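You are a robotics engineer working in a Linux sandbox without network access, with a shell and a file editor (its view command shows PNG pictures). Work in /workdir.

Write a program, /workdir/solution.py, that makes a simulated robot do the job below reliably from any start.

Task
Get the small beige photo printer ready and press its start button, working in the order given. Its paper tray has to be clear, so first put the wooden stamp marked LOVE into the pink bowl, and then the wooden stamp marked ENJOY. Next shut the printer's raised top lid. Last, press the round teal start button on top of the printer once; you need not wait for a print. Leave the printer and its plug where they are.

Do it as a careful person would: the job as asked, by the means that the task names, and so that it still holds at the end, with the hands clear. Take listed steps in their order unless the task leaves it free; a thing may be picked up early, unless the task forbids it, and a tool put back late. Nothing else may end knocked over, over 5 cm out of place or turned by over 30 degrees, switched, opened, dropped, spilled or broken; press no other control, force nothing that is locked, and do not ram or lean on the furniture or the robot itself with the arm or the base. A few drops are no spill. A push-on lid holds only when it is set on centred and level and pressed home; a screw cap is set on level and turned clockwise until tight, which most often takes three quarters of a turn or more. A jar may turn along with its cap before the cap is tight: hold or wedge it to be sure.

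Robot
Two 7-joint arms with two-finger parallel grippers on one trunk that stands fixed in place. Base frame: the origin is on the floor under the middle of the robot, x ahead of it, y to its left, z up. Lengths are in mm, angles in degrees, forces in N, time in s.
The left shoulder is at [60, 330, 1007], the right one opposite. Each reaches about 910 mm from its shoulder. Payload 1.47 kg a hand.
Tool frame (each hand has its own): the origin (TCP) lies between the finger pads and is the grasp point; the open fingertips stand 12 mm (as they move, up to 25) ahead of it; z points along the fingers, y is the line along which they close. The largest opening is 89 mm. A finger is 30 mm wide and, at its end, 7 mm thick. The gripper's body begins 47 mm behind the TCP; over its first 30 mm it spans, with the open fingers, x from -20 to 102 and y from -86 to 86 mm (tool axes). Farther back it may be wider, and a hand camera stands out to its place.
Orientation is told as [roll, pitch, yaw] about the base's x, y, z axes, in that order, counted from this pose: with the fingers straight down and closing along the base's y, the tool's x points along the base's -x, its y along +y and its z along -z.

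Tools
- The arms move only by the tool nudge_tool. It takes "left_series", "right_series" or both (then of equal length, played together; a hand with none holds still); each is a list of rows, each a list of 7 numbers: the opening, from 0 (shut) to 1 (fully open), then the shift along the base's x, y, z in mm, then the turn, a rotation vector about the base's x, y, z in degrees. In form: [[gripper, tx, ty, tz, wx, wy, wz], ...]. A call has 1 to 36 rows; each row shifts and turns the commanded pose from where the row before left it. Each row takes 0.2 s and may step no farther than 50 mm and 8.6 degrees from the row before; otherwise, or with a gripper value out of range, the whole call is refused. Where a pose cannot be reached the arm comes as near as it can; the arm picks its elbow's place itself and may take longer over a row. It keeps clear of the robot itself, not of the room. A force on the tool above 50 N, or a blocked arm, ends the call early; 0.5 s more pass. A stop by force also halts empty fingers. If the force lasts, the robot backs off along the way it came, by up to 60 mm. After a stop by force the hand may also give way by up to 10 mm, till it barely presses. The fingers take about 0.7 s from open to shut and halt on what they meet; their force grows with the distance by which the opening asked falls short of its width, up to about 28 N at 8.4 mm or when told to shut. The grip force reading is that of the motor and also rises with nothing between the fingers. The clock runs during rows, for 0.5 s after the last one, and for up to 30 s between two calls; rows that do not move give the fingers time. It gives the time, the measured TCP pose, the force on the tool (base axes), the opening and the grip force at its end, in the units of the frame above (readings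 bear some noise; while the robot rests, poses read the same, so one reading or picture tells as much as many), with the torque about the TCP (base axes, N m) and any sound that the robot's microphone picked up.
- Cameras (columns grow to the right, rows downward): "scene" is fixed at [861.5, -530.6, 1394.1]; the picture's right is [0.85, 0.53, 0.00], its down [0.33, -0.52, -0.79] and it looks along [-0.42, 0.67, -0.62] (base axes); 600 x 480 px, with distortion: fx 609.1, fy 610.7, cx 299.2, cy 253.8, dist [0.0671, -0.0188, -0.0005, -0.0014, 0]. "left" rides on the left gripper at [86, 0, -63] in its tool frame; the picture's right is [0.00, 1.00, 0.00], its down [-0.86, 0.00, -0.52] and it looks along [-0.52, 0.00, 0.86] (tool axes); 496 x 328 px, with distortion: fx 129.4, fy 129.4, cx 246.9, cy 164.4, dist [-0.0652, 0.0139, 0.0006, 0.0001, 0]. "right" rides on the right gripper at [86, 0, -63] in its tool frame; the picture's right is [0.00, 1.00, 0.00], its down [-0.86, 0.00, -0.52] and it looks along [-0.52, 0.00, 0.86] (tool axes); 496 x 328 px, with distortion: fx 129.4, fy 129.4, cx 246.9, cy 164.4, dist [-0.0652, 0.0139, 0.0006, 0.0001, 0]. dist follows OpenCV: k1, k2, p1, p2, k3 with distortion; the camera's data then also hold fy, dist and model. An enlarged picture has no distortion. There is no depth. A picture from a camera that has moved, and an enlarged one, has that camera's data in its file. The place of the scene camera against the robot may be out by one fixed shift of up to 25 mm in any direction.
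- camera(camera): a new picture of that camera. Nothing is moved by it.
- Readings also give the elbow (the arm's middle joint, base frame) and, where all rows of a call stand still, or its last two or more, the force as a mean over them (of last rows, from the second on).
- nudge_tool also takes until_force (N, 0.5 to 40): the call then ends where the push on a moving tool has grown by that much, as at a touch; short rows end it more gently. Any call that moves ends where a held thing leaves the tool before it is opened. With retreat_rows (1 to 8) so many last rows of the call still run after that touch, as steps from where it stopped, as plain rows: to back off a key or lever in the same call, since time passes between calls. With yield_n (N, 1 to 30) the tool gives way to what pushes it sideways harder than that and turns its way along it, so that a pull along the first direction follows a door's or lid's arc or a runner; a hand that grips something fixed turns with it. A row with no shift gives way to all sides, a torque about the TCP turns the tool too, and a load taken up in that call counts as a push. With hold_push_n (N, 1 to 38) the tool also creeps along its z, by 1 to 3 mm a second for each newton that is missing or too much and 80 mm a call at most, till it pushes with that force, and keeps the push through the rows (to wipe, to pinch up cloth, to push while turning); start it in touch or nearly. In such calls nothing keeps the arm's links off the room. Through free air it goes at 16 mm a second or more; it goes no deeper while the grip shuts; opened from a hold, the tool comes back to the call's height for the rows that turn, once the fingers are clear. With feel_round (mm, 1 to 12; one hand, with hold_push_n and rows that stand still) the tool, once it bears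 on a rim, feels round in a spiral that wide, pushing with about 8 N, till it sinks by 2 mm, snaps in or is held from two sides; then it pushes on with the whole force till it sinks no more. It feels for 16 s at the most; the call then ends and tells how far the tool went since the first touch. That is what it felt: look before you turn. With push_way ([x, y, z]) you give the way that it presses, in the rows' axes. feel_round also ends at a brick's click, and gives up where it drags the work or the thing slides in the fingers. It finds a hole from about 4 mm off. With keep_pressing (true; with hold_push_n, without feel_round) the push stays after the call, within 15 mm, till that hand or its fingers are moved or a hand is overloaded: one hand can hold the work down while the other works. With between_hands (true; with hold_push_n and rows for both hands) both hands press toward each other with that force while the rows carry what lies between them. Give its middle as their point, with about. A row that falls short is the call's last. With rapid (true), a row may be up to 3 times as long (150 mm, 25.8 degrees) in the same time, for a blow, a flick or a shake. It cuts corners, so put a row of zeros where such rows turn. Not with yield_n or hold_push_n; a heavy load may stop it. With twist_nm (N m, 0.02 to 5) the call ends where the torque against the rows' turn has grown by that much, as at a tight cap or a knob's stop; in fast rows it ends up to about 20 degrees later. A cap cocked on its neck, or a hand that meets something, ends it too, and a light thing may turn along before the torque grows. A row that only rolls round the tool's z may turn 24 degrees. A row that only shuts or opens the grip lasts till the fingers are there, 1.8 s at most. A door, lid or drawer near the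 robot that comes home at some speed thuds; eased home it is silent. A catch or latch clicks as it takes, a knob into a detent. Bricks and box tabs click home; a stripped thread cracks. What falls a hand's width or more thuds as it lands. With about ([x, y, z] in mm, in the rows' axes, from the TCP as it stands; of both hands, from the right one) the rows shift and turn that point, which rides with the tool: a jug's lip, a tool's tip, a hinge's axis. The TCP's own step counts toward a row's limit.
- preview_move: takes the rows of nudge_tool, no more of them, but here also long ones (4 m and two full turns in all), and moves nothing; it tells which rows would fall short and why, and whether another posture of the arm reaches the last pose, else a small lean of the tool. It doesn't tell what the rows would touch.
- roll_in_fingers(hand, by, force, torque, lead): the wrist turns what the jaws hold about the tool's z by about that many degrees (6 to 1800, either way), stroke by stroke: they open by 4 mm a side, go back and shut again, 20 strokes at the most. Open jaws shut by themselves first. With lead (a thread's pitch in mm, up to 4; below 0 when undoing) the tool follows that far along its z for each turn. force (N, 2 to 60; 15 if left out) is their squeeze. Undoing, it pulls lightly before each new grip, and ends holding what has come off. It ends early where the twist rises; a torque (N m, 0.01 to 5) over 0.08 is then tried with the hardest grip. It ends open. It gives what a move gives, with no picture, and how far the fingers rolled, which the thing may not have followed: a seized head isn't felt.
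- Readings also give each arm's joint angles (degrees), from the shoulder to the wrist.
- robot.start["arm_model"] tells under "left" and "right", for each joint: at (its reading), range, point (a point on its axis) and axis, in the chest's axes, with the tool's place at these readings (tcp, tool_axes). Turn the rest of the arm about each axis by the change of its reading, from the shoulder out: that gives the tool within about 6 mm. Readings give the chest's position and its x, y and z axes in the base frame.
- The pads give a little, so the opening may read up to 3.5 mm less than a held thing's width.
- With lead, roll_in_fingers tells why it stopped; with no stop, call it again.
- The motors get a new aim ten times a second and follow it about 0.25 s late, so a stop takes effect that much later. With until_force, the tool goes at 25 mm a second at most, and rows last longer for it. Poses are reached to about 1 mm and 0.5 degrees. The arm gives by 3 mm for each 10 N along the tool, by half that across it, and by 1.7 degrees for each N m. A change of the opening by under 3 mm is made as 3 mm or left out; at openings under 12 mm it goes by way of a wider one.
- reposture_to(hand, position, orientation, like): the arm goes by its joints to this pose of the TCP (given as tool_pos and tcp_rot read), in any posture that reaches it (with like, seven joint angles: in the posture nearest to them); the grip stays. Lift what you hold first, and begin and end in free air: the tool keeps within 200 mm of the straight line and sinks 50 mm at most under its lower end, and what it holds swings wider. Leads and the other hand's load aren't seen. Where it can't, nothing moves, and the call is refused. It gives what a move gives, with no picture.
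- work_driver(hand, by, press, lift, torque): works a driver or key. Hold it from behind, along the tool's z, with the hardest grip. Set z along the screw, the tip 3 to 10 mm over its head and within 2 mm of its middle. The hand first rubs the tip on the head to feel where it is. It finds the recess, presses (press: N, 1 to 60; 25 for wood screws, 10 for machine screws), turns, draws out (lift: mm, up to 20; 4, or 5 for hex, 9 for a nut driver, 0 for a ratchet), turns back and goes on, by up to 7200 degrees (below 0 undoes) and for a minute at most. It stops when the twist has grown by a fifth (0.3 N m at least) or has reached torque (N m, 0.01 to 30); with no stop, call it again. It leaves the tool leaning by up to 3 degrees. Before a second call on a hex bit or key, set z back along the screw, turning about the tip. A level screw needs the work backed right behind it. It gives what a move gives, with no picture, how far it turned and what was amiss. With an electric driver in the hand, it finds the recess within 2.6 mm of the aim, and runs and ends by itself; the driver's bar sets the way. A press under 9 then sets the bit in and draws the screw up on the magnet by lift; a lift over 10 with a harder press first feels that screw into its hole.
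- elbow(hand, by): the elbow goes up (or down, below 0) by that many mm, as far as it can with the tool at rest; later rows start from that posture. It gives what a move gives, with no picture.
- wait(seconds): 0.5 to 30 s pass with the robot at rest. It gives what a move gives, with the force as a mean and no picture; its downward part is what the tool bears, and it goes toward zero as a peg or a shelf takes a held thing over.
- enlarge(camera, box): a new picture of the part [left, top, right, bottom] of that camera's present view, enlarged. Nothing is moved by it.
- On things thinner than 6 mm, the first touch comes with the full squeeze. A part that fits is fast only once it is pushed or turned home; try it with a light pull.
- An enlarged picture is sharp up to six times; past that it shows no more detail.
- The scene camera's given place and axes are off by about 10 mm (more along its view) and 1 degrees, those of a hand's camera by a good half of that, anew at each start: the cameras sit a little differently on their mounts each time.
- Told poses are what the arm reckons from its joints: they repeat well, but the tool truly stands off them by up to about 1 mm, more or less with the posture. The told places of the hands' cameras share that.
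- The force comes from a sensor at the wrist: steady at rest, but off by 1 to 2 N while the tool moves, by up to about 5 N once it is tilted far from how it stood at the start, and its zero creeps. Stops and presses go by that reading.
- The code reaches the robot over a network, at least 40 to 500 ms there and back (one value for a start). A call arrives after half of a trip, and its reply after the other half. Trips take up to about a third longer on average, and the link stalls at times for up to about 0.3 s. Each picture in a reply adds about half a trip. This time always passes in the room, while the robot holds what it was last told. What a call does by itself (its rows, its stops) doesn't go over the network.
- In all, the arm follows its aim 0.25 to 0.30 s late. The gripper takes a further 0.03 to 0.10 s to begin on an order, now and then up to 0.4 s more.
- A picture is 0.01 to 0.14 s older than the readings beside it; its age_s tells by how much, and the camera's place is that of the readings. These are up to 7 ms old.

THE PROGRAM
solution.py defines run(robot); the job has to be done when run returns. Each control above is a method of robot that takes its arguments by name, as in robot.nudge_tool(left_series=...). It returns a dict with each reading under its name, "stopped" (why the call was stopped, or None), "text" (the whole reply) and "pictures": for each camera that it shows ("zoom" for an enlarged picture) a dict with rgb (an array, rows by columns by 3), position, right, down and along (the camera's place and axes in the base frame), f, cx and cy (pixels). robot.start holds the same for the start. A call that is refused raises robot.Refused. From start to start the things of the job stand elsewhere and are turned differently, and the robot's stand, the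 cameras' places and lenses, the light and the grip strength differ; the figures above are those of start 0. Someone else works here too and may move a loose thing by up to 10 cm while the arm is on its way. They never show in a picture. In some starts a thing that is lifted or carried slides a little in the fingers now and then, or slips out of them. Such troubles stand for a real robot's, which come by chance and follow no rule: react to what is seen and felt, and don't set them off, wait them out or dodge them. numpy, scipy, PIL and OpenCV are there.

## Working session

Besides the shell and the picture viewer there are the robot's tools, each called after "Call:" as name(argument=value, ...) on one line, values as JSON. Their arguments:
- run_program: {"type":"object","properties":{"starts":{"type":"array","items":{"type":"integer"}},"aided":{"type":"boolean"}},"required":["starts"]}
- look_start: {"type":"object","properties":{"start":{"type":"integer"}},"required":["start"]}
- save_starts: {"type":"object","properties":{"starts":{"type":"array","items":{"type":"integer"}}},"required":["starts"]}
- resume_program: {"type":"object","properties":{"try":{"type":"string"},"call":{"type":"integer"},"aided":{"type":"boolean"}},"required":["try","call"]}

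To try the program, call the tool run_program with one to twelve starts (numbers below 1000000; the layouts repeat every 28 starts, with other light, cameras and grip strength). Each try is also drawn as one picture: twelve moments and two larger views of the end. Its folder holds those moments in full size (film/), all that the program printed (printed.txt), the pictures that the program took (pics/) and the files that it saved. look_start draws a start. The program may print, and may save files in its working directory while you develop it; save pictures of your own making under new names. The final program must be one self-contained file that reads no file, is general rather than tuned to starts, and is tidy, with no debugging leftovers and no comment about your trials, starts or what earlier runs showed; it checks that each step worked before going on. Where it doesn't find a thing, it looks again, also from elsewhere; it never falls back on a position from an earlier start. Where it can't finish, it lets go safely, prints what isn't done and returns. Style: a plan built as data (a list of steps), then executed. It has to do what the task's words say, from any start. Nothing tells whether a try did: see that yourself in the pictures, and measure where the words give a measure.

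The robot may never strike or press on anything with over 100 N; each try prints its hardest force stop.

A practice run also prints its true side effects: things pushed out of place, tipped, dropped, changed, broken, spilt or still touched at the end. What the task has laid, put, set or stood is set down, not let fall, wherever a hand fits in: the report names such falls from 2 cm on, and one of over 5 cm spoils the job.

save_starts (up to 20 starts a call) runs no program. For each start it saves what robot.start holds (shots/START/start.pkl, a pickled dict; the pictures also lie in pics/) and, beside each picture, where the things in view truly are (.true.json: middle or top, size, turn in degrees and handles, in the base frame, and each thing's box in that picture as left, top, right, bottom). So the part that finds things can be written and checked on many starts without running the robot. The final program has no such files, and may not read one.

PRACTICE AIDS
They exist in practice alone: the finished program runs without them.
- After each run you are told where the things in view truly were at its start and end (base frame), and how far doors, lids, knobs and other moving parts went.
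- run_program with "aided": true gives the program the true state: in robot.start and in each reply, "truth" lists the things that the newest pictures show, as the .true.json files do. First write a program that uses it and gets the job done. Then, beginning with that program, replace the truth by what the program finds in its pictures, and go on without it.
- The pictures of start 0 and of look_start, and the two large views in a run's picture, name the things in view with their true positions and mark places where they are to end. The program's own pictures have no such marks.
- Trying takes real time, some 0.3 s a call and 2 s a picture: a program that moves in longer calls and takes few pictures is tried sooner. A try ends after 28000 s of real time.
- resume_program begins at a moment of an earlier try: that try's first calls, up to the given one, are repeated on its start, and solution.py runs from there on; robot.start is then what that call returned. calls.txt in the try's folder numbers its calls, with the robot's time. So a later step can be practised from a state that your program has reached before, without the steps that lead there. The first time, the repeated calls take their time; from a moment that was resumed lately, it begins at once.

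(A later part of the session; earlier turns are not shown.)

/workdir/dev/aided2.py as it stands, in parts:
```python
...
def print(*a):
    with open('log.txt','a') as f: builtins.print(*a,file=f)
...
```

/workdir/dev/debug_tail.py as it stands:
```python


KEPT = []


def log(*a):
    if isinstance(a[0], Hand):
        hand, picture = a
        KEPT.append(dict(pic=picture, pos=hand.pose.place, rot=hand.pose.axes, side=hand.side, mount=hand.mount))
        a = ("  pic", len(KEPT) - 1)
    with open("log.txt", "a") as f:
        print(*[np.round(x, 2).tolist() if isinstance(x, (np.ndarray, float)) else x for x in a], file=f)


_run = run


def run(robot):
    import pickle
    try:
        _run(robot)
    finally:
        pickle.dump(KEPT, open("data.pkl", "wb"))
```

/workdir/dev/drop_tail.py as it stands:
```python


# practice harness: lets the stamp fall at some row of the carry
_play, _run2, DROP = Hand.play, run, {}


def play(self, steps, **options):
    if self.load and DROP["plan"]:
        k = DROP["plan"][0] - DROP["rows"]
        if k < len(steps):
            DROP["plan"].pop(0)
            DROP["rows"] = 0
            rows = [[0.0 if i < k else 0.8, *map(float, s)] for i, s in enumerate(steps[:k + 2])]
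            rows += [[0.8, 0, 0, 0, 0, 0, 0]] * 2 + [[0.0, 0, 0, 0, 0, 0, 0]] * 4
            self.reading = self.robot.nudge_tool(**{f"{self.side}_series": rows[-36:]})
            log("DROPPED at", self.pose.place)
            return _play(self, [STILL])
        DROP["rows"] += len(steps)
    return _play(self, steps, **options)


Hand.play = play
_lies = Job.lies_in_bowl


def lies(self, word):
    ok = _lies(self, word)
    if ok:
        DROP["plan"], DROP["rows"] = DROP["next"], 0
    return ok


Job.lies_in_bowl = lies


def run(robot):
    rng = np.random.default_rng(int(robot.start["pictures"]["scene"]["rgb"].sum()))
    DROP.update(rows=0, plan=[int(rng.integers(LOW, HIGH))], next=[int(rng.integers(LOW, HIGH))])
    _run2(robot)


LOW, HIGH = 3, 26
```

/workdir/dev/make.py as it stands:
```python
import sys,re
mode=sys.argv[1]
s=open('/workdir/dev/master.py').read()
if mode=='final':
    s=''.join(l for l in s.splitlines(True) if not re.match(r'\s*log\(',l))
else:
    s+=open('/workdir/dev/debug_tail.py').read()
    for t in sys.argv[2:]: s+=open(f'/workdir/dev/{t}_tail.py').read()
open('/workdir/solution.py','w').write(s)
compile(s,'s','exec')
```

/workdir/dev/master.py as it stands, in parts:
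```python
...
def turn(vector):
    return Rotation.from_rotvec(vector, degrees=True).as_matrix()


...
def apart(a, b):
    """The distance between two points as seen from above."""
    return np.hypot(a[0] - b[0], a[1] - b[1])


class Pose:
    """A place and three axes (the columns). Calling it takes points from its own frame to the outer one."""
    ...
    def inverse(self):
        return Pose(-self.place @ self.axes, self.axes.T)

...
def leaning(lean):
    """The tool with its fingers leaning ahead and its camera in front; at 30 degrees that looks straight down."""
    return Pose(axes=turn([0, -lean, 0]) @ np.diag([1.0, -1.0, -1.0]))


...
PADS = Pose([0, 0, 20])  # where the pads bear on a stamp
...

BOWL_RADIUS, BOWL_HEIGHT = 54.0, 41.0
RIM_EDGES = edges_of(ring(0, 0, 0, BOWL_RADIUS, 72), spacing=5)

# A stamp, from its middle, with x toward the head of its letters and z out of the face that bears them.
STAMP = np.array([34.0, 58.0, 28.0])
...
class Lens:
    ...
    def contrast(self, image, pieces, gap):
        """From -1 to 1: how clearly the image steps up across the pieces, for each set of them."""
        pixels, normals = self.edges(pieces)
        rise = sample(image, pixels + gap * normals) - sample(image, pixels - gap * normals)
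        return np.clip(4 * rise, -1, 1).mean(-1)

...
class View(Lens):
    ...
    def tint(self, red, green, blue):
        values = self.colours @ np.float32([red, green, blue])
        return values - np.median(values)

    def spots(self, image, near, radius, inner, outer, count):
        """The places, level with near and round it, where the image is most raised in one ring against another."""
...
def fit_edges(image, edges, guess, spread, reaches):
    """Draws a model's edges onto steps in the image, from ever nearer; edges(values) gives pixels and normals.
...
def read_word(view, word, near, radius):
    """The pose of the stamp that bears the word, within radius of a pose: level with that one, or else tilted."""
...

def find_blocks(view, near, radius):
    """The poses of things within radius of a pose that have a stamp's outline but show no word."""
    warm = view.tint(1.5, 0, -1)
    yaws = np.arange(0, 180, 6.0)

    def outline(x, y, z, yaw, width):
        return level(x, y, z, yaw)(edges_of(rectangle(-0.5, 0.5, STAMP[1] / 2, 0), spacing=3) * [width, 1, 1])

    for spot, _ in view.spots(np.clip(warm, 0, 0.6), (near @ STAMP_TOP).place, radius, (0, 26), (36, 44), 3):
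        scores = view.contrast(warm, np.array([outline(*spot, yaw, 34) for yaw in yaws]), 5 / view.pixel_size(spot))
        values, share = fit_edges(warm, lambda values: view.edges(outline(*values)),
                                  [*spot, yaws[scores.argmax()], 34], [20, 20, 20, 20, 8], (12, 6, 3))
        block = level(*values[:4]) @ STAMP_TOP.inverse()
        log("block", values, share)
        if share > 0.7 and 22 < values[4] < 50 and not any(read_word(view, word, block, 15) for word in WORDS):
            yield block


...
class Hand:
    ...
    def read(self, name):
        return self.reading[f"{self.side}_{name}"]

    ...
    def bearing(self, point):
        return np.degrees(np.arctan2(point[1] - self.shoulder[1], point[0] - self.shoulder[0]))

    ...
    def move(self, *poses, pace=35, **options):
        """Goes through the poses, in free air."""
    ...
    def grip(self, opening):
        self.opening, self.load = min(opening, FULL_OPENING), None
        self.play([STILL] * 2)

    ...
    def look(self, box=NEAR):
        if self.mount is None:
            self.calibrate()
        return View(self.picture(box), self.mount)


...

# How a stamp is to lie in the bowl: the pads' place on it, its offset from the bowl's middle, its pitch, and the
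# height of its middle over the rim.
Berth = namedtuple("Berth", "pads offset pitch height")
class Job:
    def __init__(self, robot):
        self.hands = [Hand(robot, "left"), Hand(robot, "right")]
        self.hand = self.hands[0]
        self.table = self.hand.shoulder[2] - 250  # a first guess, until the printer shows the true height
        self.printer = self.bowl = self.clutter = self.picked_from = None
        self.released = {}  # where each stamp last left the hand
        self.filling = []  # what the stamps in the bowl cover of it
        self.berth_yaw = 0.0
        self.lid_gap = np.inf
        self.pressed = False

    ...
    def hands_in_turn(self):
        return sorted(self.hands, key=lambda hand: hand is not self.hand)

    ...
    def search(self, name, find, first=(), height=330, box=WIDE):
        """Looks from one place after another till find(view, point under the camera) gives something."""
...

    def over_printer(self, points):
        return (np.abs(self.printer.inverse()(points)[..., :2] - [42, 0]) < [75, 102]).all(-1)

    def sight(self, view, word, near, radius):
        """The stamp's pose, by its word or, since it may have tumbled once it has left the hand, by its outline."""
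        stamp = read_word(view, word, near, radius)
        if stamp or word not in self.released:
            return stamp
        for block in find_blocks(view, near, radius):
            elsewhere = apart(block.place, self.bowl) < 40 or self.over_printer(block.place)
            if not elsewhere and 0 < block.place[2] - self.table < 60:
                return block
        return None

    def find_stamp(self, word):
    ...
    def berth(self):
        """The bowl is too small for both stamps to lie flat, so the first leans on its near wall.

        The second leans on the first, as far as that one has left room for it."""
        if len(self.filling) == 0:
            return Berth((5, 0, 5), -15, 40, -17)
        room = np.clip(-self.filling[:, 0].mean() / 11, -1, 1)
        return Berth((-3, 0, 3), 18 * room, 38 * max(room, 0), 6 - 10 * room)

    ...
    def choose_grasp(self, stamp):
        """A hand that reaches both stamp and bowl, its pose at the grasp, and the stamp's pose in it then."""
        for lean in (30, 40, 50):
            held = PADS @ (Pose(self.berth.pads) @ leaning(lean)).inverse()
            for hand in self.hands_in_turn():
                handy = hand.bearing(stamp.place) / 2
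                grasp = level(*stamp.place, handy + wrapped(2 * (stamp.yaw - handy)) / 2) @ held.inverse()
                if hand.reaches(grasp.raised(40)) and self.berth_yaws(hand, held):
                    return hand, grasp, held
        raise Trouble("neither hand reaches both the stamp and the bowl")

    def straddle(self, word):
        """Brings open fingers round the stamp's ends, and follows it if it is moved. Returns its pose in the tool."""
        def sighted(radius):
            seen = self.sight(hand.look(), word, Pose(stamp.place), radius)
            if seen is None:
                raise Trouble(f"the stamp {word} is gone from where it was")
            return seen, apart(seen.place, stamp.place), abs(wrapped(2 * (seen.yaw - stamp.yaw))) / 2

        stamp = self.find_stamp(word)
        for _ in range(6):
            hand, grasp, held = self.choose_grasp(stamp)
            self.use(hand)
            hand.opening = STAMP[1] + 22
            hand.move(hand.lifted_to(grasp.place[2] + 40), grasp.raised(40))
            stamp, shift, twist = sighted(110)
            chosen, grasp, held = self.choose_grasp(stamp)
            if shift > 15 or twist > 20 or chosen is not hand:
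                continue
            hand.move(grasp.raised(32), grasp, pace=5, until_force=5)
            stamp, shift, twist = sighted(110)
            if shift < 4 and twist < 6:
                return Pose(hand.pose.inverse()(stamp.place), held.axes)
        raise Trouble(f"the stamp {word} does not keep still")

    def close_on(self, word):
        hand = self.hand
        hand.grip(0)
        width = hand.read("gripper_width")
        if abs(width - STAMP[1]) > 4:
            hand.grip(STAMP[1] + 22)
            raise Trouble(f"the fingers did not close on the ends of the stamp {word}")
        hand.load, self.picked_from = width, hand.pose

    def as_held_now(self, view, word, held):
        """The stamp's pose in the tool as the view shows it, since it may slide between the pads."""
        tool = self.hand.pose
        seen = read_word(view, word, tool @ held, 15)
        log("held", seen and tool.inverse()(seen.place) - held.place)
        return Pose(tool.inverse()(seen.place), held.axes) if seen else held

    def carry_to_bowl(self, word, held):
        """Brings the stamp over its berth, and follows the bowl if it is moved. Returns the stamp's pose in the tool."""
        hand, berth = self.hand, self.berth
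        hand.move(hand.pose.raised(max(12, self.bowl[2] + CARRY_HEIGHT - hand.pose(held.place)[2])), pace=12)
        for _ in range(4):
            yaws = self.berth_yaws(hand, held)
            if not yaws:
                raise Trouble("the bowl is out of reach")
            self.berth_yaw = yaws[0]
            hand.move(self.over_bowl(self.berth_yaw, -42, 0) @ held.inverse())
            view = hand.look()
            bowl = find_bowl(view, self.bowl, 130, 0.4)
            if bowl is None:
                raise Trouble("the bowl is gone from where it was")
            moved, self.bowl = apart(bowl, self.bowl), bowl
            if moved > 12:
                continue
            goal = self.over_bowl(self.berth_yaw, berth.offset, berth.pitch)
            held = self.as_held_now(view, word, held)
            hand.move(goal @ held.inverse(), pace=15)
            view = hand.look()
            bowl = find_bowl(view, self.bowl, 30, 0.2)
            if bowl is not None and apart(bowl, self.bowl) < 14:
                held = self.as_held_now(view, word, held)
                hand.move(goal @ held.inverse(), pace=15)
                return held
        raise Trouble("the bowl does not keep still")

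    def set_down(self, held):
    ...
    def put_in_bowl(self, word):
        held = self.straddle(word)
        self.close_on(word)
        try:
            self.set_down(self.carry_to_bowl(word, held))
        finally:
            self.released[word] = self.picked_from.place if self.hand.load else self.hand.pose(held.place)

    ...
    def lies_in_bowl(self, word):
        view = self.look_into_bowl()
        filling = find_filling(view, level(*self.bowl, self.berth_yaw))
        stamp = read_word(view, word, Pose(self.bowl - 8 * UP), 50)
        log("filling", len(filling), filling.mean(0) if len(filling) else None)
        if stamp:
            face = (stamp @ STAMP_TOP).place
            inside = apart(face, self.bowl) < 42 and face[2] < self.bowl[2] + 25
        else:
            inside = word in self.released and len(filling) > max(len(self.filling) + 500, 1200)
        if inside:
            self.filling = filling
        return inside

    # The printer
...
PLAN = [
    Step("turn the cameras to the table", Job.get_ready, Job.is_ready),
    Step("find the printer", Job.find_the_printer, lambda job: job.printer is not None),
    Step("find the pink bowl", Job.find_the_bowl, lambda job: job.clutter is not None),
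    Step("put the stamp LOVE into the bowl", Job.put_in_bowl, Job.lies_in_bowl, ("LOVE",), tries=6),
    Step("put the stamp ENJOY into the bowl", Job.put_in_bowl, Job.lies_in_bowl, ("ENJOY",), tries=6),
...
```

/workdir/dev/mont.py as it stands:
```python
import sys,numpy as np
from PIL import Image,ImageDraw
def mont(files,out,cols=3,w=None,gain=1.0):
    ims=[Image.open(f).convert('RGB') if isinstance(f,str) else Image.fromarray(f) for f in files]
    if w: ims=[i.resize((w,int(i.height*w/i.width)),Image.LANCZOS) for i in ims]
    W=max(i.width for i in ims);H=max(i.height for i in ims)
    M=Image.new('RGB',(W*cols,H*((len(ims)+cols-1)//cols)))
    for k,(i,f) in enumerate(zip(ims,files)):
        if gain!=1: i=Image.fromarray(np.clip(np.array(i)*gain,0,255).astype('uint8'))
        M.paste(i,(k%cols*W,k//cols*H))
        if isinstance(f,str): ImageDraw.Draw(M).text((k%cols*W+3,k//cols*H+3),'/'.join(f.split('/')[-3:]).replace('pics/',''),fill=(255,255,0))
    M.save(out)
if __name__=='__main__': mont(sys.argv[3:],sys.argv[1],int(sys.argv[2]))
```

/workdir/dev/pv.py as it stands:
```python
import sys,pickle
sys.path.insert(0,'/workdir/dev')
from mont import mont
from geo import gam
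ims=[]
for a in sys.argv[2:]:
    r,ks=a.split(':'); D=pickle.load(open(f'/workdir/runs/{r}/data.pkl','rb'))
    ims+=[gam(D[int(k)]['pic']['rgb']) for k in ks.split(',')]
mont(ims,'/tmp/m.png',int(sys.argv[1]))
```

Call:
run_program(starts=[46,47,48,49,50,51,52,53])

```text
start 46: the program ran to its end; ended at 120 s after 68 calls; force stops 0; side effects: stamp love was dropped, not set down; love stamp was let fall 5 cm into its place; picture: runs/012_start46/film.png
truly, at the start (base frame, mm): love stamp middle [590.0, -80.0, 799.0], turned -90.0 degrees; pink bead bowl middle [458.0, 35.0, 780.0], turned 59.0 degrees; enjoy stamp middle [645.0, -80.0, 799.0], turned -90.0 degrees; printer lid middle [789.0, -80.0, 859.0], turned to 44.7 degrees (shut 0.0, open 100.0); print key middle [726.0, -142.0, 831.0], slid to -0.0 (shut 0.0, open 3.0); photo printer middle [698.0, -80.0, 794.0], turned -90.0 degrees; blank chipboard tag middle [738.0, -290.0, 764.0], turned -87.0 degrees; ink ribbon cassette middle [779.0, -80.0, 814.0], turned -90.0 degrees; blank chipboard tag middle [742.0, -385.0, 764.0], turned -92.0 degrees
truly, at the end (base frame, mm): love stamp middle [456.0, 34.0, 781.0], turned -71.0 degrees; pink bead bowl middle [458.0, 35.0, 780.0], turned 59.0 degrees; enjoy stamp middle [480.0, 40.0, 808.0], turned -72.0 degrees; printer lid middle [777.0, -80.0, 832.0], turned to -0.0 degrees (shut 0.0, open 100.0); print key middle [726.0, -142.0, 831.0], slid to -0.0 (shut 0.0, open 3.0)
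truly, parts that move: printer lid turns from 0 (shut) to 100 (open) degrees: 44.7 at the start, -0 to 44.7 on the way, -0 at the end; print key slides from 0 (shut) to 3 (open) mm: -0 at the start, -0 to 3 on the way, -0 at the end; pink page turns from 0 (shut) to 186 (open) degrees: 10.6 at the start, 10.6 to 10.6 on the way, 10.6 at the end; teal page turns from 0 (shut) to 182 (open) degrees: 6.8 at the start, 6.8 to 6.8 on the way, 6.8 at the end; gold dotted page turns from 0 (shut) to 178 (open) degrees: 3.2 at the start, 3.2 to 3.2 on the way, 3.2 at the end; album cover turns from 0 (shut) to 194 (open) degrees: 139.3 at the start, 139.3 to 139.3 on the way, 139.3 at the end
Trying to put the stamp LOVE into the bowl: the stamp slipped out of the fingers.
Done.

start 47: the program ran to its end; ended at 129 s after 67 calls; force stops 0; side effects: stamp love was dropped, not set down; love stamp was let fall 5 cm into its place; picture: runs/012_start47/film.png
truly, at the start (base frame, mm): love stamp middle [590.0, -30.0, 799.0], turned -90.0 degrees; pink bead bowl middle [472.0, 211.0, 780.0], turned -67.0 degrees; enjoy stamp middle [645.0, -30.0, 799.0], turned -90.0 degrees; printer lid middle [789.0, -30.0, 859.0], turned to 44.7 degrees (shut 0.0, open 100.0); print key middle [726.0, -92.0, 831.0], slid to -0.0 (shut 0.0, open 3.0); blank chipboard tag middle [738.0, -240.0, 764.0], turned -87.0 degrees; photo printer middle [699.0, -30.0, 794.0], turned -90.0 degrees; ink ribbon cassette middle [779.0, -30.0, 814.0], turned -90.0 degrees; blank chipboard tag middle [742.0, -335.0, 764.0], turned -92.0 degrees
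truly, at the end (base frame, mm): love stamp middle [475.0, 212.0, 782.0], turned -82.0 degrees; pink bead bowl middle [473.0, 211.0, 780.0], turned -67.0 degrees; enjoy stamp middle [465.0, 212.0, 809.0], turned -97.0 degrees; printer lid middle [777.0, -30.0, 832.0], turned to -0.0 degrees (shut 0.0, open 100.0); print key middle [726.0, -92.0, 831.0], slid to -0.0 (shut 0.0, open 3.0)
truly, parts that move: printer lid turns from 0 (shut) to 100 (open) degrees: 44.7 at the start, -0 to 44.7 on the way, -0 at the end; print key slides from 0 (shut) to 3 (open) mm: -0 at the start, -0 to 3 on the way, -0 at the end; pink page turns from 0 (shut) to 186 (open) degrees: 10.6 at the start, 10.6 to 10.6 on the way, 10.6 at the end; teal page turns from 0 (shut) to 182 (open) degrees: 6.8 at the start, 6.8 to 6.8 on the way, 6.8 at the end; gold dotted page turns from 0 (shut) to 178 (open) degrees: 3.2 at the start, 3.2 to 3.2 on the way, 3.2 at the end; album cover turns from 0 (shut) to 194 (open) degrees: 139.3 at the start, 139.3 to 139.3 on the way, 139.3 at the end
Trying to put the stamp LOVE into the bowl: the stamp slipped out of the fingers.
Done.

start 48: the program ran to its end; ended at 184 s after 83 calls; force stops 0; side effects: none; picture: runs/012_start48/film.png
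truly, at the start (base frame, mm): love stamp middle [590.0, -130.0, 799.0], turned -90.0 degrees; pink bead bowl middle [594.0, 305.0, 780.0], turned 163.0 degrees; enjoy stamp middle [645.0, -130.0, 799.0], turned -90.0 degrees; printer lid middle [789.0, -130.0, 859.0], turned to 44.7 degrees (shut 0.0, open 100.0); print key middle [726.0, -192.0, 831.0], slid to -0.0 (shut 0.0, open 3.0); photo printer middle [698.0, -130.0, 794.0], turned -90.0 degrees; ink ribbon cassette middle [779.0, -130.0, 814.0], turned -90.0 degrees
truly, at the end (base frame, mm): love stamp middle [579.0, 295.0, 789.0], turned -53.0 degrees; pink bead bowl middle [590.0, 304.0, 780.0], turned 161.0 degrees; enjoy stamp middle [606.0, 315.0, 802.0], turned -53.0 degrees; printer lid middle [777.0, -130.0, 832.0], turned to -0.0 degrees (shut 0.0, open 100.0); print key middle [726.0, -192.0, 831.0], slid to -0.0 (shut 0.0, open 3.0)
truly, parts that move: printer lid turns from 0 (shut) to 100 (open) degrees: 44.7 at the start, -0 to 44.7 on the way, -0 at the end; print key slides from 0 (shut) to 3 (open) mm: -0 at the start, -0 to 3 on the way, -0 at the end; album cover turns from 0 (shut) to 194 (open) degrees: 139.3 at the start, 139.3 to 139.3 on the way, 139.3 at the end; pink page turns from 0 (shut) to 186 (open) degrees: 10.6 at the start, 10.6 to 10.6 on the way, 10.6 at the end; teal page turns from 0 (shut) to 182 (open) degrees: 6.8 at the start, 6.8 to 6.8 on the way, 6.8 at the end; gold dotted page turns from 0 (shut) to 178 (open) degrees: 3.2 at the start, 3.2 to 3.2 on the way, 3.2 at the end; lamp button slides from 0 (shut) to 4 (open) mm: -0 at the start, -0 to -0 on the way, -0 at the end
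Trying to put the stamp LOVE into the bowl: the stamp slipped out of the fingers.
Done.

start 49: the program ran to its end; ended at 151 s after 72 calls; force stops 0; side effects: stamp love was dropped, not set down; love stamp was let fall 5 cm into its place; picture: runs/012_start49/film.png
truly, at the start (base frame, mm): love stamp middle [640.0, -80.0, 799.0], turned -90.0 degrees; pink bead bowl middle [493.0, 75.0, 780.0], turned -67.0 degrees; enjoy stamp middle [695.0, -80.0, 799.0], turned -90.0 degrees; printer lid middle [839.0, -80.0, 859.0], turned to 44.7 degrees (shut 0.0, open 100.0); print key middle [776.0, -142.0, 831.0], slid to -0.0 (shut 0.0, open 3.0)
truly, at the end (base frame, mm): love stamp middle [479.0, 73.0, 784.0], turned -81.0 degrees; pink bead bowl middle [493.0, 75.0, 780.0], turned -67.0 degrees; enjoy stamp middle [510.0, 78.0, 795.0], turned -81.0 degrees; printer lid middle [827.0, -80.0, 832.0], turned to -0.0 degrees (shut 0.0, open 100.0); print key middle [776.0, -142.0, 831.0], slid to -0.0 (shut 0.0, open 3.0)
truly, parts that move: printer lid turns from 0 (shut) to 100 (open) degrees: 44.7 at the start, -0 to 44.7 on the way, -0 at the end; print key slides from 0 (shut) to 3 (open) mm: -0 at the start, -0 to 3 on the way, -0 at the end; pink page turns from 0 (shut) to 186 (open) degrees: 10.6 at the start, 10.6 to 10.6 on the way, 10.6 at the end; teal page turns from 0 (shut) to 182 (open) degrees: 6.8 at the start, 6.8 to 6.8 on the way, 6.8 at the end; gold dotted page turns from 0 (shut) to 178 (open) degrees: 3.2 at the start, 3.2 to 3.2 on the way, 3.2 at the end; album cover turns from 0 (shut) to 194 (open) degrees: 139.3 at the start, 139.3 to 139.3 on the way, 139.3 at the end
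Trying to put the stamp LOVE into the bowl: the stamp slipped out of the fingers.
Done.

start 50: the program ran to its end; ended at 155 s after 86 calls; force stops 0; side effects: none; picture: runs/012_start50/film.png
truly, at the start (base frame, mm): love stamp middle [640.0, -130.0, 799.0], turned -90.0 degrees; pink bead bowl middle [549.0, 232.0, 780.0], turned -10.0 degrees; enjoy stamp middle [695.0, -130.0, 799.0], turned -90.0 degrees; printer lid middle [839.0, -130.0, 859.0], turned to 44.7 degrees (shut 0.0, open 100.0); print key middle [776.0, -192.0, 831.0], slid to -0.0 (shut 0.0, open 3.0); album cover middle [852.0, 248.0, 822.0], turned to 139.3 degrees (shut 0.0, open 194.0); photo printer middle [748.0, -130.0, 794.0], turned -90.0 degrees
truly, at the end (base frame, mm): love stamp middle [538.0, 237.0, 784.0], turned -112.0 degrees; pink bead bowl middle [552.0, 231.0, 780.0], turned -10.0 degrees; enjoy stamp middle [568.0, 226.0, 793.0], turned -112.0 degrees; printer lid middle [827.0, -130.0, 832.0], turned to -0.0 degrees (shut 0.0, open 100.0); print key middle [776.0, -192.0, 831.0], slid to -0.0 (shut 0.0, open 3.0)
truly, parts that move: printer lid turns from 0 (shut) to 100 (open) degrees: 44.7 at the start, -0 to 44.7 on the way, -0 at the end; print key slides from 0 (shut) to 3 (open) mm: -0 at the start, -0 to 3 on the way, -0 at the end; album cover turns from 0 (shut) to 194 (open) degrees: 139.3 at the start, 139.3 to 139.3 on the way, 139.3 at the end; pink page turns from 0 (shut) to 186 (open) degrees: 10.6 at the start, 10.6 to 10.6 on the way, 10.6 at the end; teal page turns from 0 (shut) to 182 (open) degrees: 6.8 at the start, 6.8 to 6.8 on the way, 6.8 at the end; gold dotted page turns from 0 (shut) to 178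 (open) degrees: 3.2 at the start, 3.2 to 3.2 on the way, 3.2 at the end
Trying to put the stamp LOVE into the bowl: the stamp slipped out of the fingers.
Done.

start 51: the program ran to its end; ended at 177 s after 94 calls; force stops 0; side effects: none; picture: runs/012_start51/film.png
truly, at the start (base frame, mm): love stamp middle [590.0, -30.0, 799.0], turned -90.0 degrees; pink bead bowl middle [642.0, 394.0, 780.0], turned 148.0 degrees; enjoy stamp middle [645.0, -30.0, 799.0], turned -90.0 degrees; printer lid middle [789.0, -30.0, 859.0], turned to 44.7 degrees (shut 0.0, open 100.0); print key middle [726.0, -92.0, 831.0], slid to -0.0 (shut 0.0, open 3.0); blank chipboard tag middle [738.0, -240.0, 764.0], turned -87.0 degrees
truly, at the end (base frame, mm): love stamp middle [633.0, 383.0, 784.0], turned -44.0 degrees; pink bead bowl middle [643.0, 394.0, 780.0], turned 148.0 degrees; enjoy stamp middle [654.0, 405.0, 794.0], turned -44.0 degrees; printer lid middle [777.0, -30.0, 832.0], turned to -0.0 degrees (shut 0.0, open 100.0); print key middle [726.0, -92.0, 831.0], slid to -0.0 (shut 0.0, open 3.0)
truly, parts that move: printer lid turns from 0 (shut) to 100 (open) degrees: 44.7 at the start, -0 to 44.7 on the way, -0 at the end; print key slides from 0 (shut) to 3 (open) mm: -0 at the start, -0 to 3 on the way, -0 at the end; pink page turns from 0 (shut) to 186 (open) degrees: 10.6 at the start, 10.6 to 10.6 on the way, 10.6 at the end; teal page turns from 0 (shut) to 182 (open) degrees: 6.8 at the start, 6.8 to 6.8 on the way, 6.8 at the end; gold dotted page turns from 0 (shut) to 178 (open) degrees: 3.2 at the start, 3.2 to 3.2 on the way, 3.2 at the end; album cover turns from 0 (shut) to 194 (open) degrees: 139.3 at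 the start, 139.3 to 139.3 on the way, 139.3 at the end; lamp button slides from 0 (shut) to 4 (open) mm: -0 at the start, -0 to -0 on the way, -0 at the end
Trying to put the stamp LOVE into the bowl: the stamp slipped out of the fingers.
Trying to put the stamp ENJOY into the bowl: the stamp slipped out of the fingers.
Done.

start 52: the program ran to its end; ended at 130 s after 69 calls; force stops 0; side effects: love stamp was let fall 5 cm into its place; picture: runs/012_start52/film.png
truly, at the start (base frame, mm): love stamp middle [640.0, -80.0, 799.0], turned -90.0 degrees; pink bead bowl middle [620.0, 193.0, 780.0], turned -133.0 degrees; enjoy stamp middle [695.0, -80.0, 799.0], turned -90.0 degrees; printer lid middle [839.0, -80.0, 859.0], turned to 44.7 degrees (shut 0.0, open 100.0); print key middle [776.0, -142.0, 831.0], slid to -0.0 (shut 0.0, open 3.0)
truly, at the end (base frame, mm): love stamp middle [619.0, 194.0, 781.0], turned -132.0 degrees; pink bead bowl middle [620.0, 193.0, 780.0], turned -133.0 degrees; enjoy stamp middle [615.0, 195.0, 812.0], turned -113.0 degrees; printer lid middle [827.0, -80.0, 832.0], turned to -0.0 degrees (shut 0.0, open 100.0); print key middle [776.0, -142.0, 831.0], slid to -0.0 (shut 0.0, open 3.0)
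truly, parts that move: printer lid turns from 0 (shut) to 100 (open) degrees: 44.7 at the start, -0 to 44.7 on the way, -0 at the end; print key slides from 0 (shut) to 3 (open) mm: -0 at the start, -0 to 3 on the way, -0 at the end; pink page turns from 0 (shut) to 186 (open) degrees: 10.6 at the start, 10.6 to 10.6 on the way, 10.6 at the end; teal page turns from 0 (shut) to 182 (open) degrees: 6.8 at the start, 6.8 to 6.8 on the way, 6.8 at the end; gold dotted page turns from 0 (shut) to 178 (open) degrees: 3.2 at the start, 3.2 to 3.2 on the way, 3.2 at the end; album cover turns from 0 (shut) to 194 (open) degrees: 139.3 at the start, 139.3 to 139.3 on the way, 139.3 at the end
Trying to put the stamp LOVE into the bowl: the stamp slipped out of the fingers.
Done.

start 53: the program ran to its end; ended at 150 s after 81 calls; force stops 0; side effects: stamp love was dropped, not set down; love stamp was let fall 5 cm into its place; picture: runs/012_start53/film.png
truly, at the start (base frame, mm): love stamp middle [640.0, -130.0, 799.0], turned -90.0 degrees; pink bead bowl middle [587.0, 125.0, 780.0], turned 10.0 degrees; enjoy stamp middle [695.0, -130.0, 799.0], turned -90.0 degrees; printer lid middle [839.0, -130.0, 859.0], turned to 44.7 degrees (shut 0.0, open 100.0); print key middle [776.0, -192.0, 831.0], slid to -0.0 (shut 0.0, open 3.0)
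truly, at the end (base frame, mm): love stamp middle [582.0, 130.0, 780.0], turned -132.0 degrees; pink bead bowl middle [587.0, 125.0, 780.0], turned 10.0 degrees; enjoy stamp middle [591.0, 123.0, 807.0], turned -121.0 degrees; printer lid middle [827.0, -130.0, 832.0], turned to -0.0 degrees (shut 0.0, open 100.0); print key middle [776.0, -192.0, 831.0], slid to -0.0 (shut 0.0, open 3.0)
truly, parts that move: printer lid turns from 0 (shut) to 100 (open) degrees: 44.7 at the start, -0 to 44.7 on the way, -0 at the end; print key slides from 0 (shut) to 3 (open) mm: -0 at the start, -0 to 3 on the way, -0 at the end; pink page turns from 0 (shut) to 186 (open) degrees: 10.6 at the start, 10.6 to 10.6 on the way, 10.6 at the end; teal page turns from 0 (shut) to 182 (open) degrees: 6.8 at the start, 6.8 to 6.8 on the way, 6.8 at the end; gold dotted page turns from 0 (shut) to 178 (open) degrees: 3.2 at the start, 3.2 to 3.2 on the way, 3.2 at the end; album cover turns from 0 (shut) to 194 (open) degrees: 139.3 at the start, 139.3 to 139.3 on the way, 139.3 at the end
Trying to put the stamp LOVE into the bowl: the stamp slipped out of the fingers.
Trying to put the stamp ENJOY into the bowl: the stamp ENJOY is gone from where it was.
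Done.
```

```bash
cd /workdir
for s in 48 50 51 53; do echo "--- $s"; grep -E "DROPPED|TROUBLE|tilted|left the tool|rest|filling|block" runs/012_start$s/log.txt | cut -c1-150; done; grep -B2 -A12 DROPPED runs/012_start48/log.txt | cut -c1-120 | grep pic; grep -B6 "left the tool" runs/012_start51/log.txt | cut -c1-150
```

```text
--- 48
DROPPED at [572.4, 74.2, 859.1]
TROUBLE the stamp slipped out of the fingers
tilted LOVE [571.5, 278.94, 739.54] -129.32 [-0.37, -0.67, 0.65] 0.57
filling 131 [-22.3, 3.68, 0.0]
tilted LOVE [481.74, -48.09, 724.34] 111.16 [0.39, -0.59, 0.71] 0.66
block [617.84, 33.01, 800.65, 23.07, 30.26] 0.98
tilted LOVE [628.36, 23.8, 783.28] -163.31 [0.78, 0.43, 0.45] 0.57
tilted ENJOY [628.12, 26.9, 779.62] -160.17 [0.78, 0.38, 0.49] 0.63
tilted LOVE [583.97, -57.08, 762.58] 84.65 [0.16, -0.66, 0.74] 0.57
block [620.27, 31.97, 795.53, 22.46, 28.15] 0.9
tilted LOVE [620.12, 19.19, 783.28] 18.67 [-0.63, -0.41, 0.66] 0.53
tilted ENJOY [649.65, 40.55, 783.51] 21.61 [-0.86, -0.36, 0.37] 0.6
tilted LOVE [638.42, -24.31, 737.53] 136.8 [0.03, -0.42, 0.91] 0.51
block [621.56, 32.25, 791.59, 22.13, 32.53] 0.82
tilted LOVE [611.13, 37.77, 778.56] -160.38 [-0.67, -0.25, 0.7] 0.48
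tilted ENJOY [650.89, 40.41, 788.73] 23.12 [-0.9, -0.35, 0.28] 0.55
tilted LOVE [574.59, 292.49, 823.21] 38.74 [-0.36, -0.19, 0.91] 0.5
tilted LOVE [574.72, 278.49, 832.74] 32.77 [-0.21, -0.19, 0.96] 0.51
rest -13.27
tilted LOVE [556.29, 299.43, 744.77] -145.32 [-0.8, -0.2, 0.56] 0.6
filling 1988 [-11.34, 0.39, 0.0]
rest 1.97
tilted ENJOY [605.79, 315.91, 801.81] 37.14 [0.55, 0.42, 0.72] 0.98
filling 3954 [6.37, -0.12, 0.0]
--- 50
DROPPED at [634.7, -130.3, 856.7]
TROUBLE the stamp slipped out of the fingers
tilted LOVE [513.25, 233.03, 739.42] 177.91 [-0.73, 0.03, 0.68] 0.54
filling 27 [-21.04, -13.37, 0.0]
rest -17.03
tilted LOVE [535.31, 238.23, 783.31] -21.82 [0.58, -0.22, 0.78] 0.99
filling 1895 [-14.34, 0.34, 0.0]
rest -7.32
tilted ENJOY [568.74, 225.46, 792.46] -21.8 [0.58, -0.24, 0.78] 0.98
filling 3671 [1.37, 0.38, 0.0]
--- 51
DROPPED at [590.7, 40.6, 856.4]
TROUBLE the stamp slipped out of the fingers
tilted LOVE [663.52, 422.64, 734.32] -118.66 [0.54, 0.46, 0.71] 0.55
filling 95 [-20.03, 7.69, 0.0]
rest -16.98
tilted LOVE [632.12, 383.64, 782.6] 46.62 [0.41, 0.46, 0.79] 0.99
filling 2040 [-13.46, -0.01, 0.0]
  at left 96.5 [608.6, 276.8, 855.5] [0.4, 0.2, -0.7] 0.0 stopped in row 9 (left hand): the held thing left the tool; the commanded pose is now the me
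TROUBLE the stamp slipped out of the fingers
tilted ENJOY [627.68, 363.92, 745.12] 47.59 [-0.45, -0.61, 0.65] 0.66
filling 2027 [-13.25, -0.12, 0.0]
tilted ENJOY [653.72, 406.03, 834.93] 45.98 [0.44, 0.46, 0.77] 0.9
rest -3.77
tilted ENJOY [653.14, 406.15, 793.67] 46.46 [0.44, 0.47, 0.76] 0.98
filling 3749 [2.09, -0.08, 0.0]
--- 53
DROPPED at [583.8, 125.9, 855.4]
TROUBLE the stamp slipped out of the fingers
filling 1772 [-5.22, 1.05, 0.0]
tilted ENJOY [634.98, -147.89, 800.23] -4.75 [0.29, 0.12, 0.95] 0.65
TROUBLE the stamp ENJOY is gone from where it was
tilted ENJOY [587.14, 120.43, 812.55] 136.92 [-0.26, 0.35, 0.9] 0.65
filling 1742 [-5.3, 1.06, 0.0]
rest 7.58
filling 2898 [2.29, -0.27, 0.0]
  pic 7
  pic 8
flat ENJOY [644.94, -29.42, 798.4] 0.15 0.98
  at left 90.0 [631.6, -29.4, 819.2] [0.2, 0.1, -0.3] 79.6  []
  pic 16
flat ENJOY [645.3, -29.19, 798.39] 0.26 0.98
  at left 92.0 [631.5, -29.3, 819.6] [0.1, 0.2, -0.4] 58.1  []
  at left 93.7 [631.1, -29.4, 856.0] [0.5, 0.1, -0.5] 58.1  []
  at left 96.5 [608.6, 276.8, 855.5] [0.4, 0.2, -0.7] 0.0 stopped in row 9 (left hand): the held thing left the tool; the commanded pose is now the me
```

```bash
cd /workdir && grep -n -A1 "pic " runs/012_start51/log.txt | grep -v "^--" | paste - - | sed -n 18,26p | cut -c1-120; python3 dev/pv.py 3 012_start48:8,9,10,11,14 012_start51:18 012_start46:15 012_start52:15 012_start53:18 2>&1 | tail -1
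```

```text
89:  pic 17	90-bowl [641.49, 393.81] 0.2 1.0
96:  pic 18	97-flat ENJOY [627.06, 207.58, 773.96] 27.31 0.98
99:  pic 19	100-flat ENJOY [626.62, 208.03, 773.44] 27.39 0.99
102:  pic 20	103-flat ENJOY [626.77, 208.42, 773.33] 27.38 0.99
107:  pic 21	108-bowl [641.45, 393.96] 0.15 0.78
112:  pic 22	113-bowl [641.73, 393.65] 0.11 0.65
123:  pic 23	124-bowl [642.0, 394.23] 0.16 1.0
131:  pic 24	132-mount [-5.29, 3.18, 12.74, -0.08, -0.16, 0.35] 0.97
133:  pic 25	134-printer [727.49, -31.09, 828.9, 0.15] 0.97
```

View /tmp/m.png

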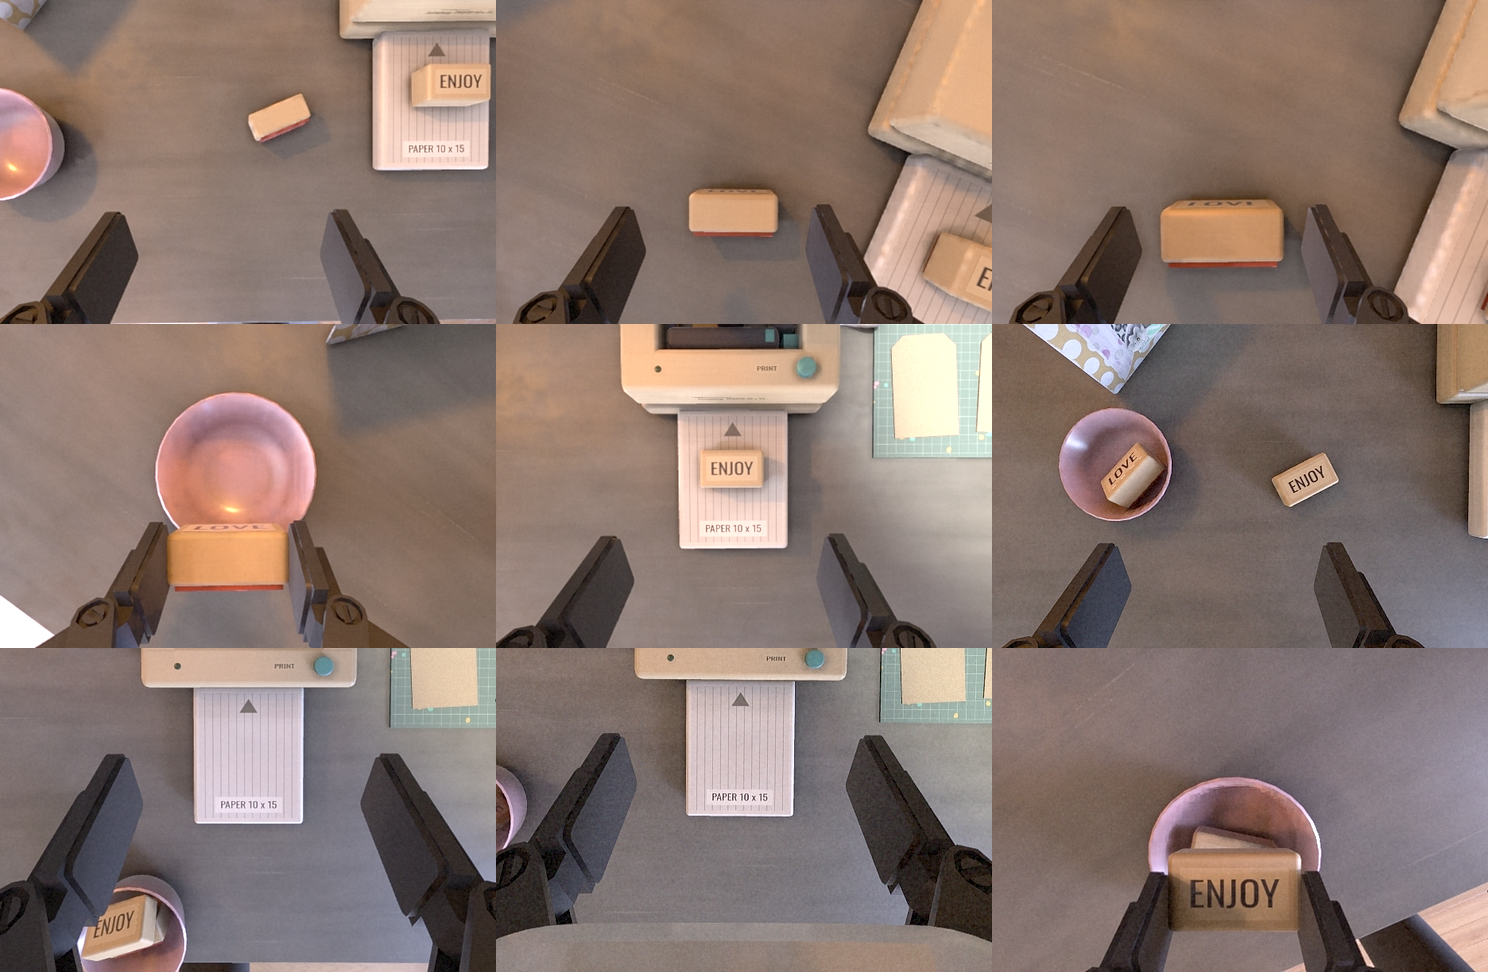

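```bash
cd /workdir && python3 - <<'EOF'
import glob,re,numpy as np
for f in sorted(glob.glob('runs/01[02]_*/log.txt')):
    out=[]
    for i,l in enumerate([l for l in open(f) if l.startswith('held')]):
        m=re.search(r'\[.*?\]',l)
        if not m: out.append((i,None)); continue
        v=np.array(eval(m[0]))
        if np.hypot(v[0],v[2])>1.8: out.append((i,v.round(1).tolist()))
    rests=[l.split()[1] for l in open(f) if l.startswith('rest')]
    print(f[5:16],out,rests)
EOF
```

```text
010_start34 [(0, [-1.6, -0.1, 2.5]), (2, [-2.5, 0.1, 7.5]), (3, [0.1, -0.2, 4.4])] ['-18.46', '-3.15']
010_start35 [(0, [-2.0, 0.5, 4.5]), (2, [-3.4, -0.3, 7.9])] ['-18.88', '-7.85']
010_start36 [] ['-18.11', '-6.74']
010_start37 [] ['-20.39', '-7.59']
010_start38 [] ['-17.88', '-4.62']
010_start39 [] ['-17.56', '-7.87']
010_start40 [] ['-16.91', '-6.56']
010_start41 [] ['-18.17', '-8.44']
010_start42 [] ['-17.06', '-2.8']
010_start43 [] ['-16.77', '-6.22']
010_start44 [] ['-17.57', '-5.67']
010_start45 [] ['-18.64', '-7.2']
012_start46 [(0, [-1.7, 0.5, 2.5])] ['12.36']
012_start47 [] ['9.86']
012_start48 [(0, None), (1, None)] ['-13.27', '1.97']
012_start49 [] ['-5.73']
012_start50 [] ['-17.03', '-7.32']
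012_start51 [(2, [-2.8, 0.0, 6.3])] ['-16.98', '-3.77']
012_start52 [(0, [-1.9, -0.0, 4.0]), (1, [-0.8, 0.2, 4.0])] ['11.73']
012_start53 [(2, [-0.4, -0.2, 2.9])] ['7.58']
```

```bash
cd /workdir && python3 - <<'EOF'
p='/workdir/dev/master.py'; s=open(p).read()
def rep(a,b):
    global s
    assert s.count(a)==1,(s.count(a),a)
    s=s.replace(a,b)
rep('''def find_blocks(view, near, radius):
    """The poses of things within radius of a pose that have a stamp's outline but show no word."""
    warm = view.tint(1.5, 0, -1)
''','''def find_blocks(view, image, near, radius):
    """The poses of things within radius of a pose that have a stamp's outline in the image but show no word."""
''')
rep('''view.spots(np.clip(warm, 0, 0.6), (near''','''view.spots(np.clip(image, 0, 0.6), (near''')
rep('''        scores = view.contrast(warm, np.array''','''        scores = view.contrast(image, np.array''')
rep('''fit_edges(warm, lambda''','''fit_edges(image, lambda''')
rep('''        for block in find_blocks(view, near, radius):
            elsewhere = apart(block.place, self.bowl) < 40 or self.over_printer(block.place)
            if not elsewhere and 0 < block.place[2] - self.table < 60:
                return block
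        return None
''','''        warm, unlike_bowl = view.tint(1.5, 0, -1), np.abs(view.tint(1, -2, 1) - BOWL_PINK)
        blocks = [block for block in find_blocks(view, warm, near, radius) if not self.within_bowl(block)]
        if len(self.filling) == 0:
            blocks += filter(self.within_bowl, find_blocks(view, unlike_bowl, near, radius))
        for block in blocks:
            if 0 < block.place[2] - self.table < 60 and not self.over_printer(block.place):
                return block
        return None
''')
rep('''    def over_printer(self, points):''','''    def within_bowl(self, stamp):
        return apart(stamp.place, self.bowl) < 40

    def over_printer(self, points):''')
rep('''BOWL_RADIUS, BOWL_HEIGHT = 54.0, 41.0
''','''BOWL_RADIUS, BOWL_HEIGHT = 54.0, 41.0
BOWL_PINK = 0.3  # how much pinker than the table it is
''')
rep('''        for lean in (30, 40, 50):
            held = PADS @ (Pose(self.berth.pads) @ leaning(lean)).inverse()
            for hand in self.hands_in_turn():
                handy = hand.bearing(stamp.place) / 2
''','''        inside = self.within_bowl(stamp)
        pads = Pose([self.berth.pads[0], 0, 9 if inside else self.berth.pads[1]])
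        for lean in (30, 40, 50):
            held = PADS @ (pads @ leaning(lean)).inverse()
            for hand in self.hands_in_turn():
                handy = self.berth_yaw if inside else hand.bearing(stamp.place) / 2
''')
rep("Berth((5, 0, 5),","Berth((5, 5),")
rep("Berth((-3, 0, 3),","Berth((-3, 3),")
rep('''# How a stamp is to lie in the bowl: the pads' place on it, its offset from the bowl's middle, its pitch, and the
# height of its middle over the rim.''','''# How a stamp is to lie in the bowl: the pads' place on it (ahead, up), its offset from the bowl's middle, its pitch,
# and the height of its middle over the rim.''')
rep('''            hand.opening = STAMP[1] + 22
            hand.move(hand.lifted_to''','''            hand.opening = STAMP[1] + (10 if self.within_bowl(stamp) else 22)
            hand.move(hand.lifted_to''')
rep('''        hand = self.hand
        hand.grip(0)
''','''        hand, opening = self.hand, self.hand.opening
        hand.grip(0)
''')
rep("            hand.grip(STAMP[1] + 22)\n","            hand.grip(opening)\n")
rep('''        def sighted(radius):
            seen = self.sight(hand.look(), word, Pose(stamp.place), radius)
''','''        def sighted():
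            seen = self.sight(hand.look(), word, Pose(stamp.place), 110)
''')
s=s.replace("sighted(110)","sighted()")
rep('''        """The stamp's pose in the tool as the view shows it, since it may slide between the pads."""
        tool = self.hand.pose
        seen = read_word(view, word, tool @ held, 15)
        log("held", seen and tool.inverse()(seen.place) - held.place)
        return Pose(tool.inverse()(seen.place), held.axes) if seen else held
''','''        """The stamp's pose in the tool as the view shows it: it may have slid, or have lain tipped when grasped."""
        expected = self.hand.pose @ held
        seen = read_word(view, word, expected, 15)
        if seen is None:
            return held
        change = expected.inverse() @ seen
        pitch = np.degrees(np.arctan2(change.axes[0, 2], change.axes[2, 2]))
        log("held", change.place, pitch)
        return held @ Pose(change.place, turn([0, np.clip(pitch, 0, 45), 0]))
''')
rep('''            held = self.as_held_now(view, word, held)
            hand.move(goal @ held.inverse(), pace=15)
            view = hand.look()
''','''            now = self.as_held_now(view, word, held)
            hand.move(goal @ now.inverse(), pace=15)
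            view = hand.look()
''')
rep('''                held = self.as_held_now(view, word, held)
                hand.move(goal @ held.inverse(), pace=15)
                return held
''','''                now = self.as_held_now(view, word, Pose(now.place, held.axes))
                hand.move(goal @ now.inverse(), pace=15)
                return now
''')
rep('''        held = self.straddle(word)
        self.close_on(word)
        try:
            self.set_down(self.carry_to_bowl(word, held))
''','''        self.retakes -= 1
        held = self.straddle(word)
        self.close_on(word)
        try:
            self.retakes = 2
            self.set_down(self.carry_to_bowl(word, held))
            self.retakes = 0
''')
rep('''        self.berth_yaw = 0.0
''','''        self.berth_yaw = 0.0
        self.retakes = 0  # how often to try to take up a stamp again that has fallen into the bowl, to set it down
''')
rep('''        if inside:
            self.filling = filling
        return inside
''','''        can_be_taken = stamp is not None or len(self.filling) == 0
        if not inside or (self.retakes > 0 and can_be_taken):
            return False
        self.filling, self.retakes = filling, 0
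        return True
''')
open(p,'w').write(s)
p='/workdir/dev/drop_tail.py'; s=open(p).read()
rep("Job.lies_in_bowl = lies\n","PLAN[3] = PLAN[3]._replace(check=lies)\n")
rep("LOW, HIGH = 3, 26","LOW, HIGH = 8, 30")
open(p,'w').write(s)
EOF
python3 dev/make.py debug drop
```

```text
(no output)
```

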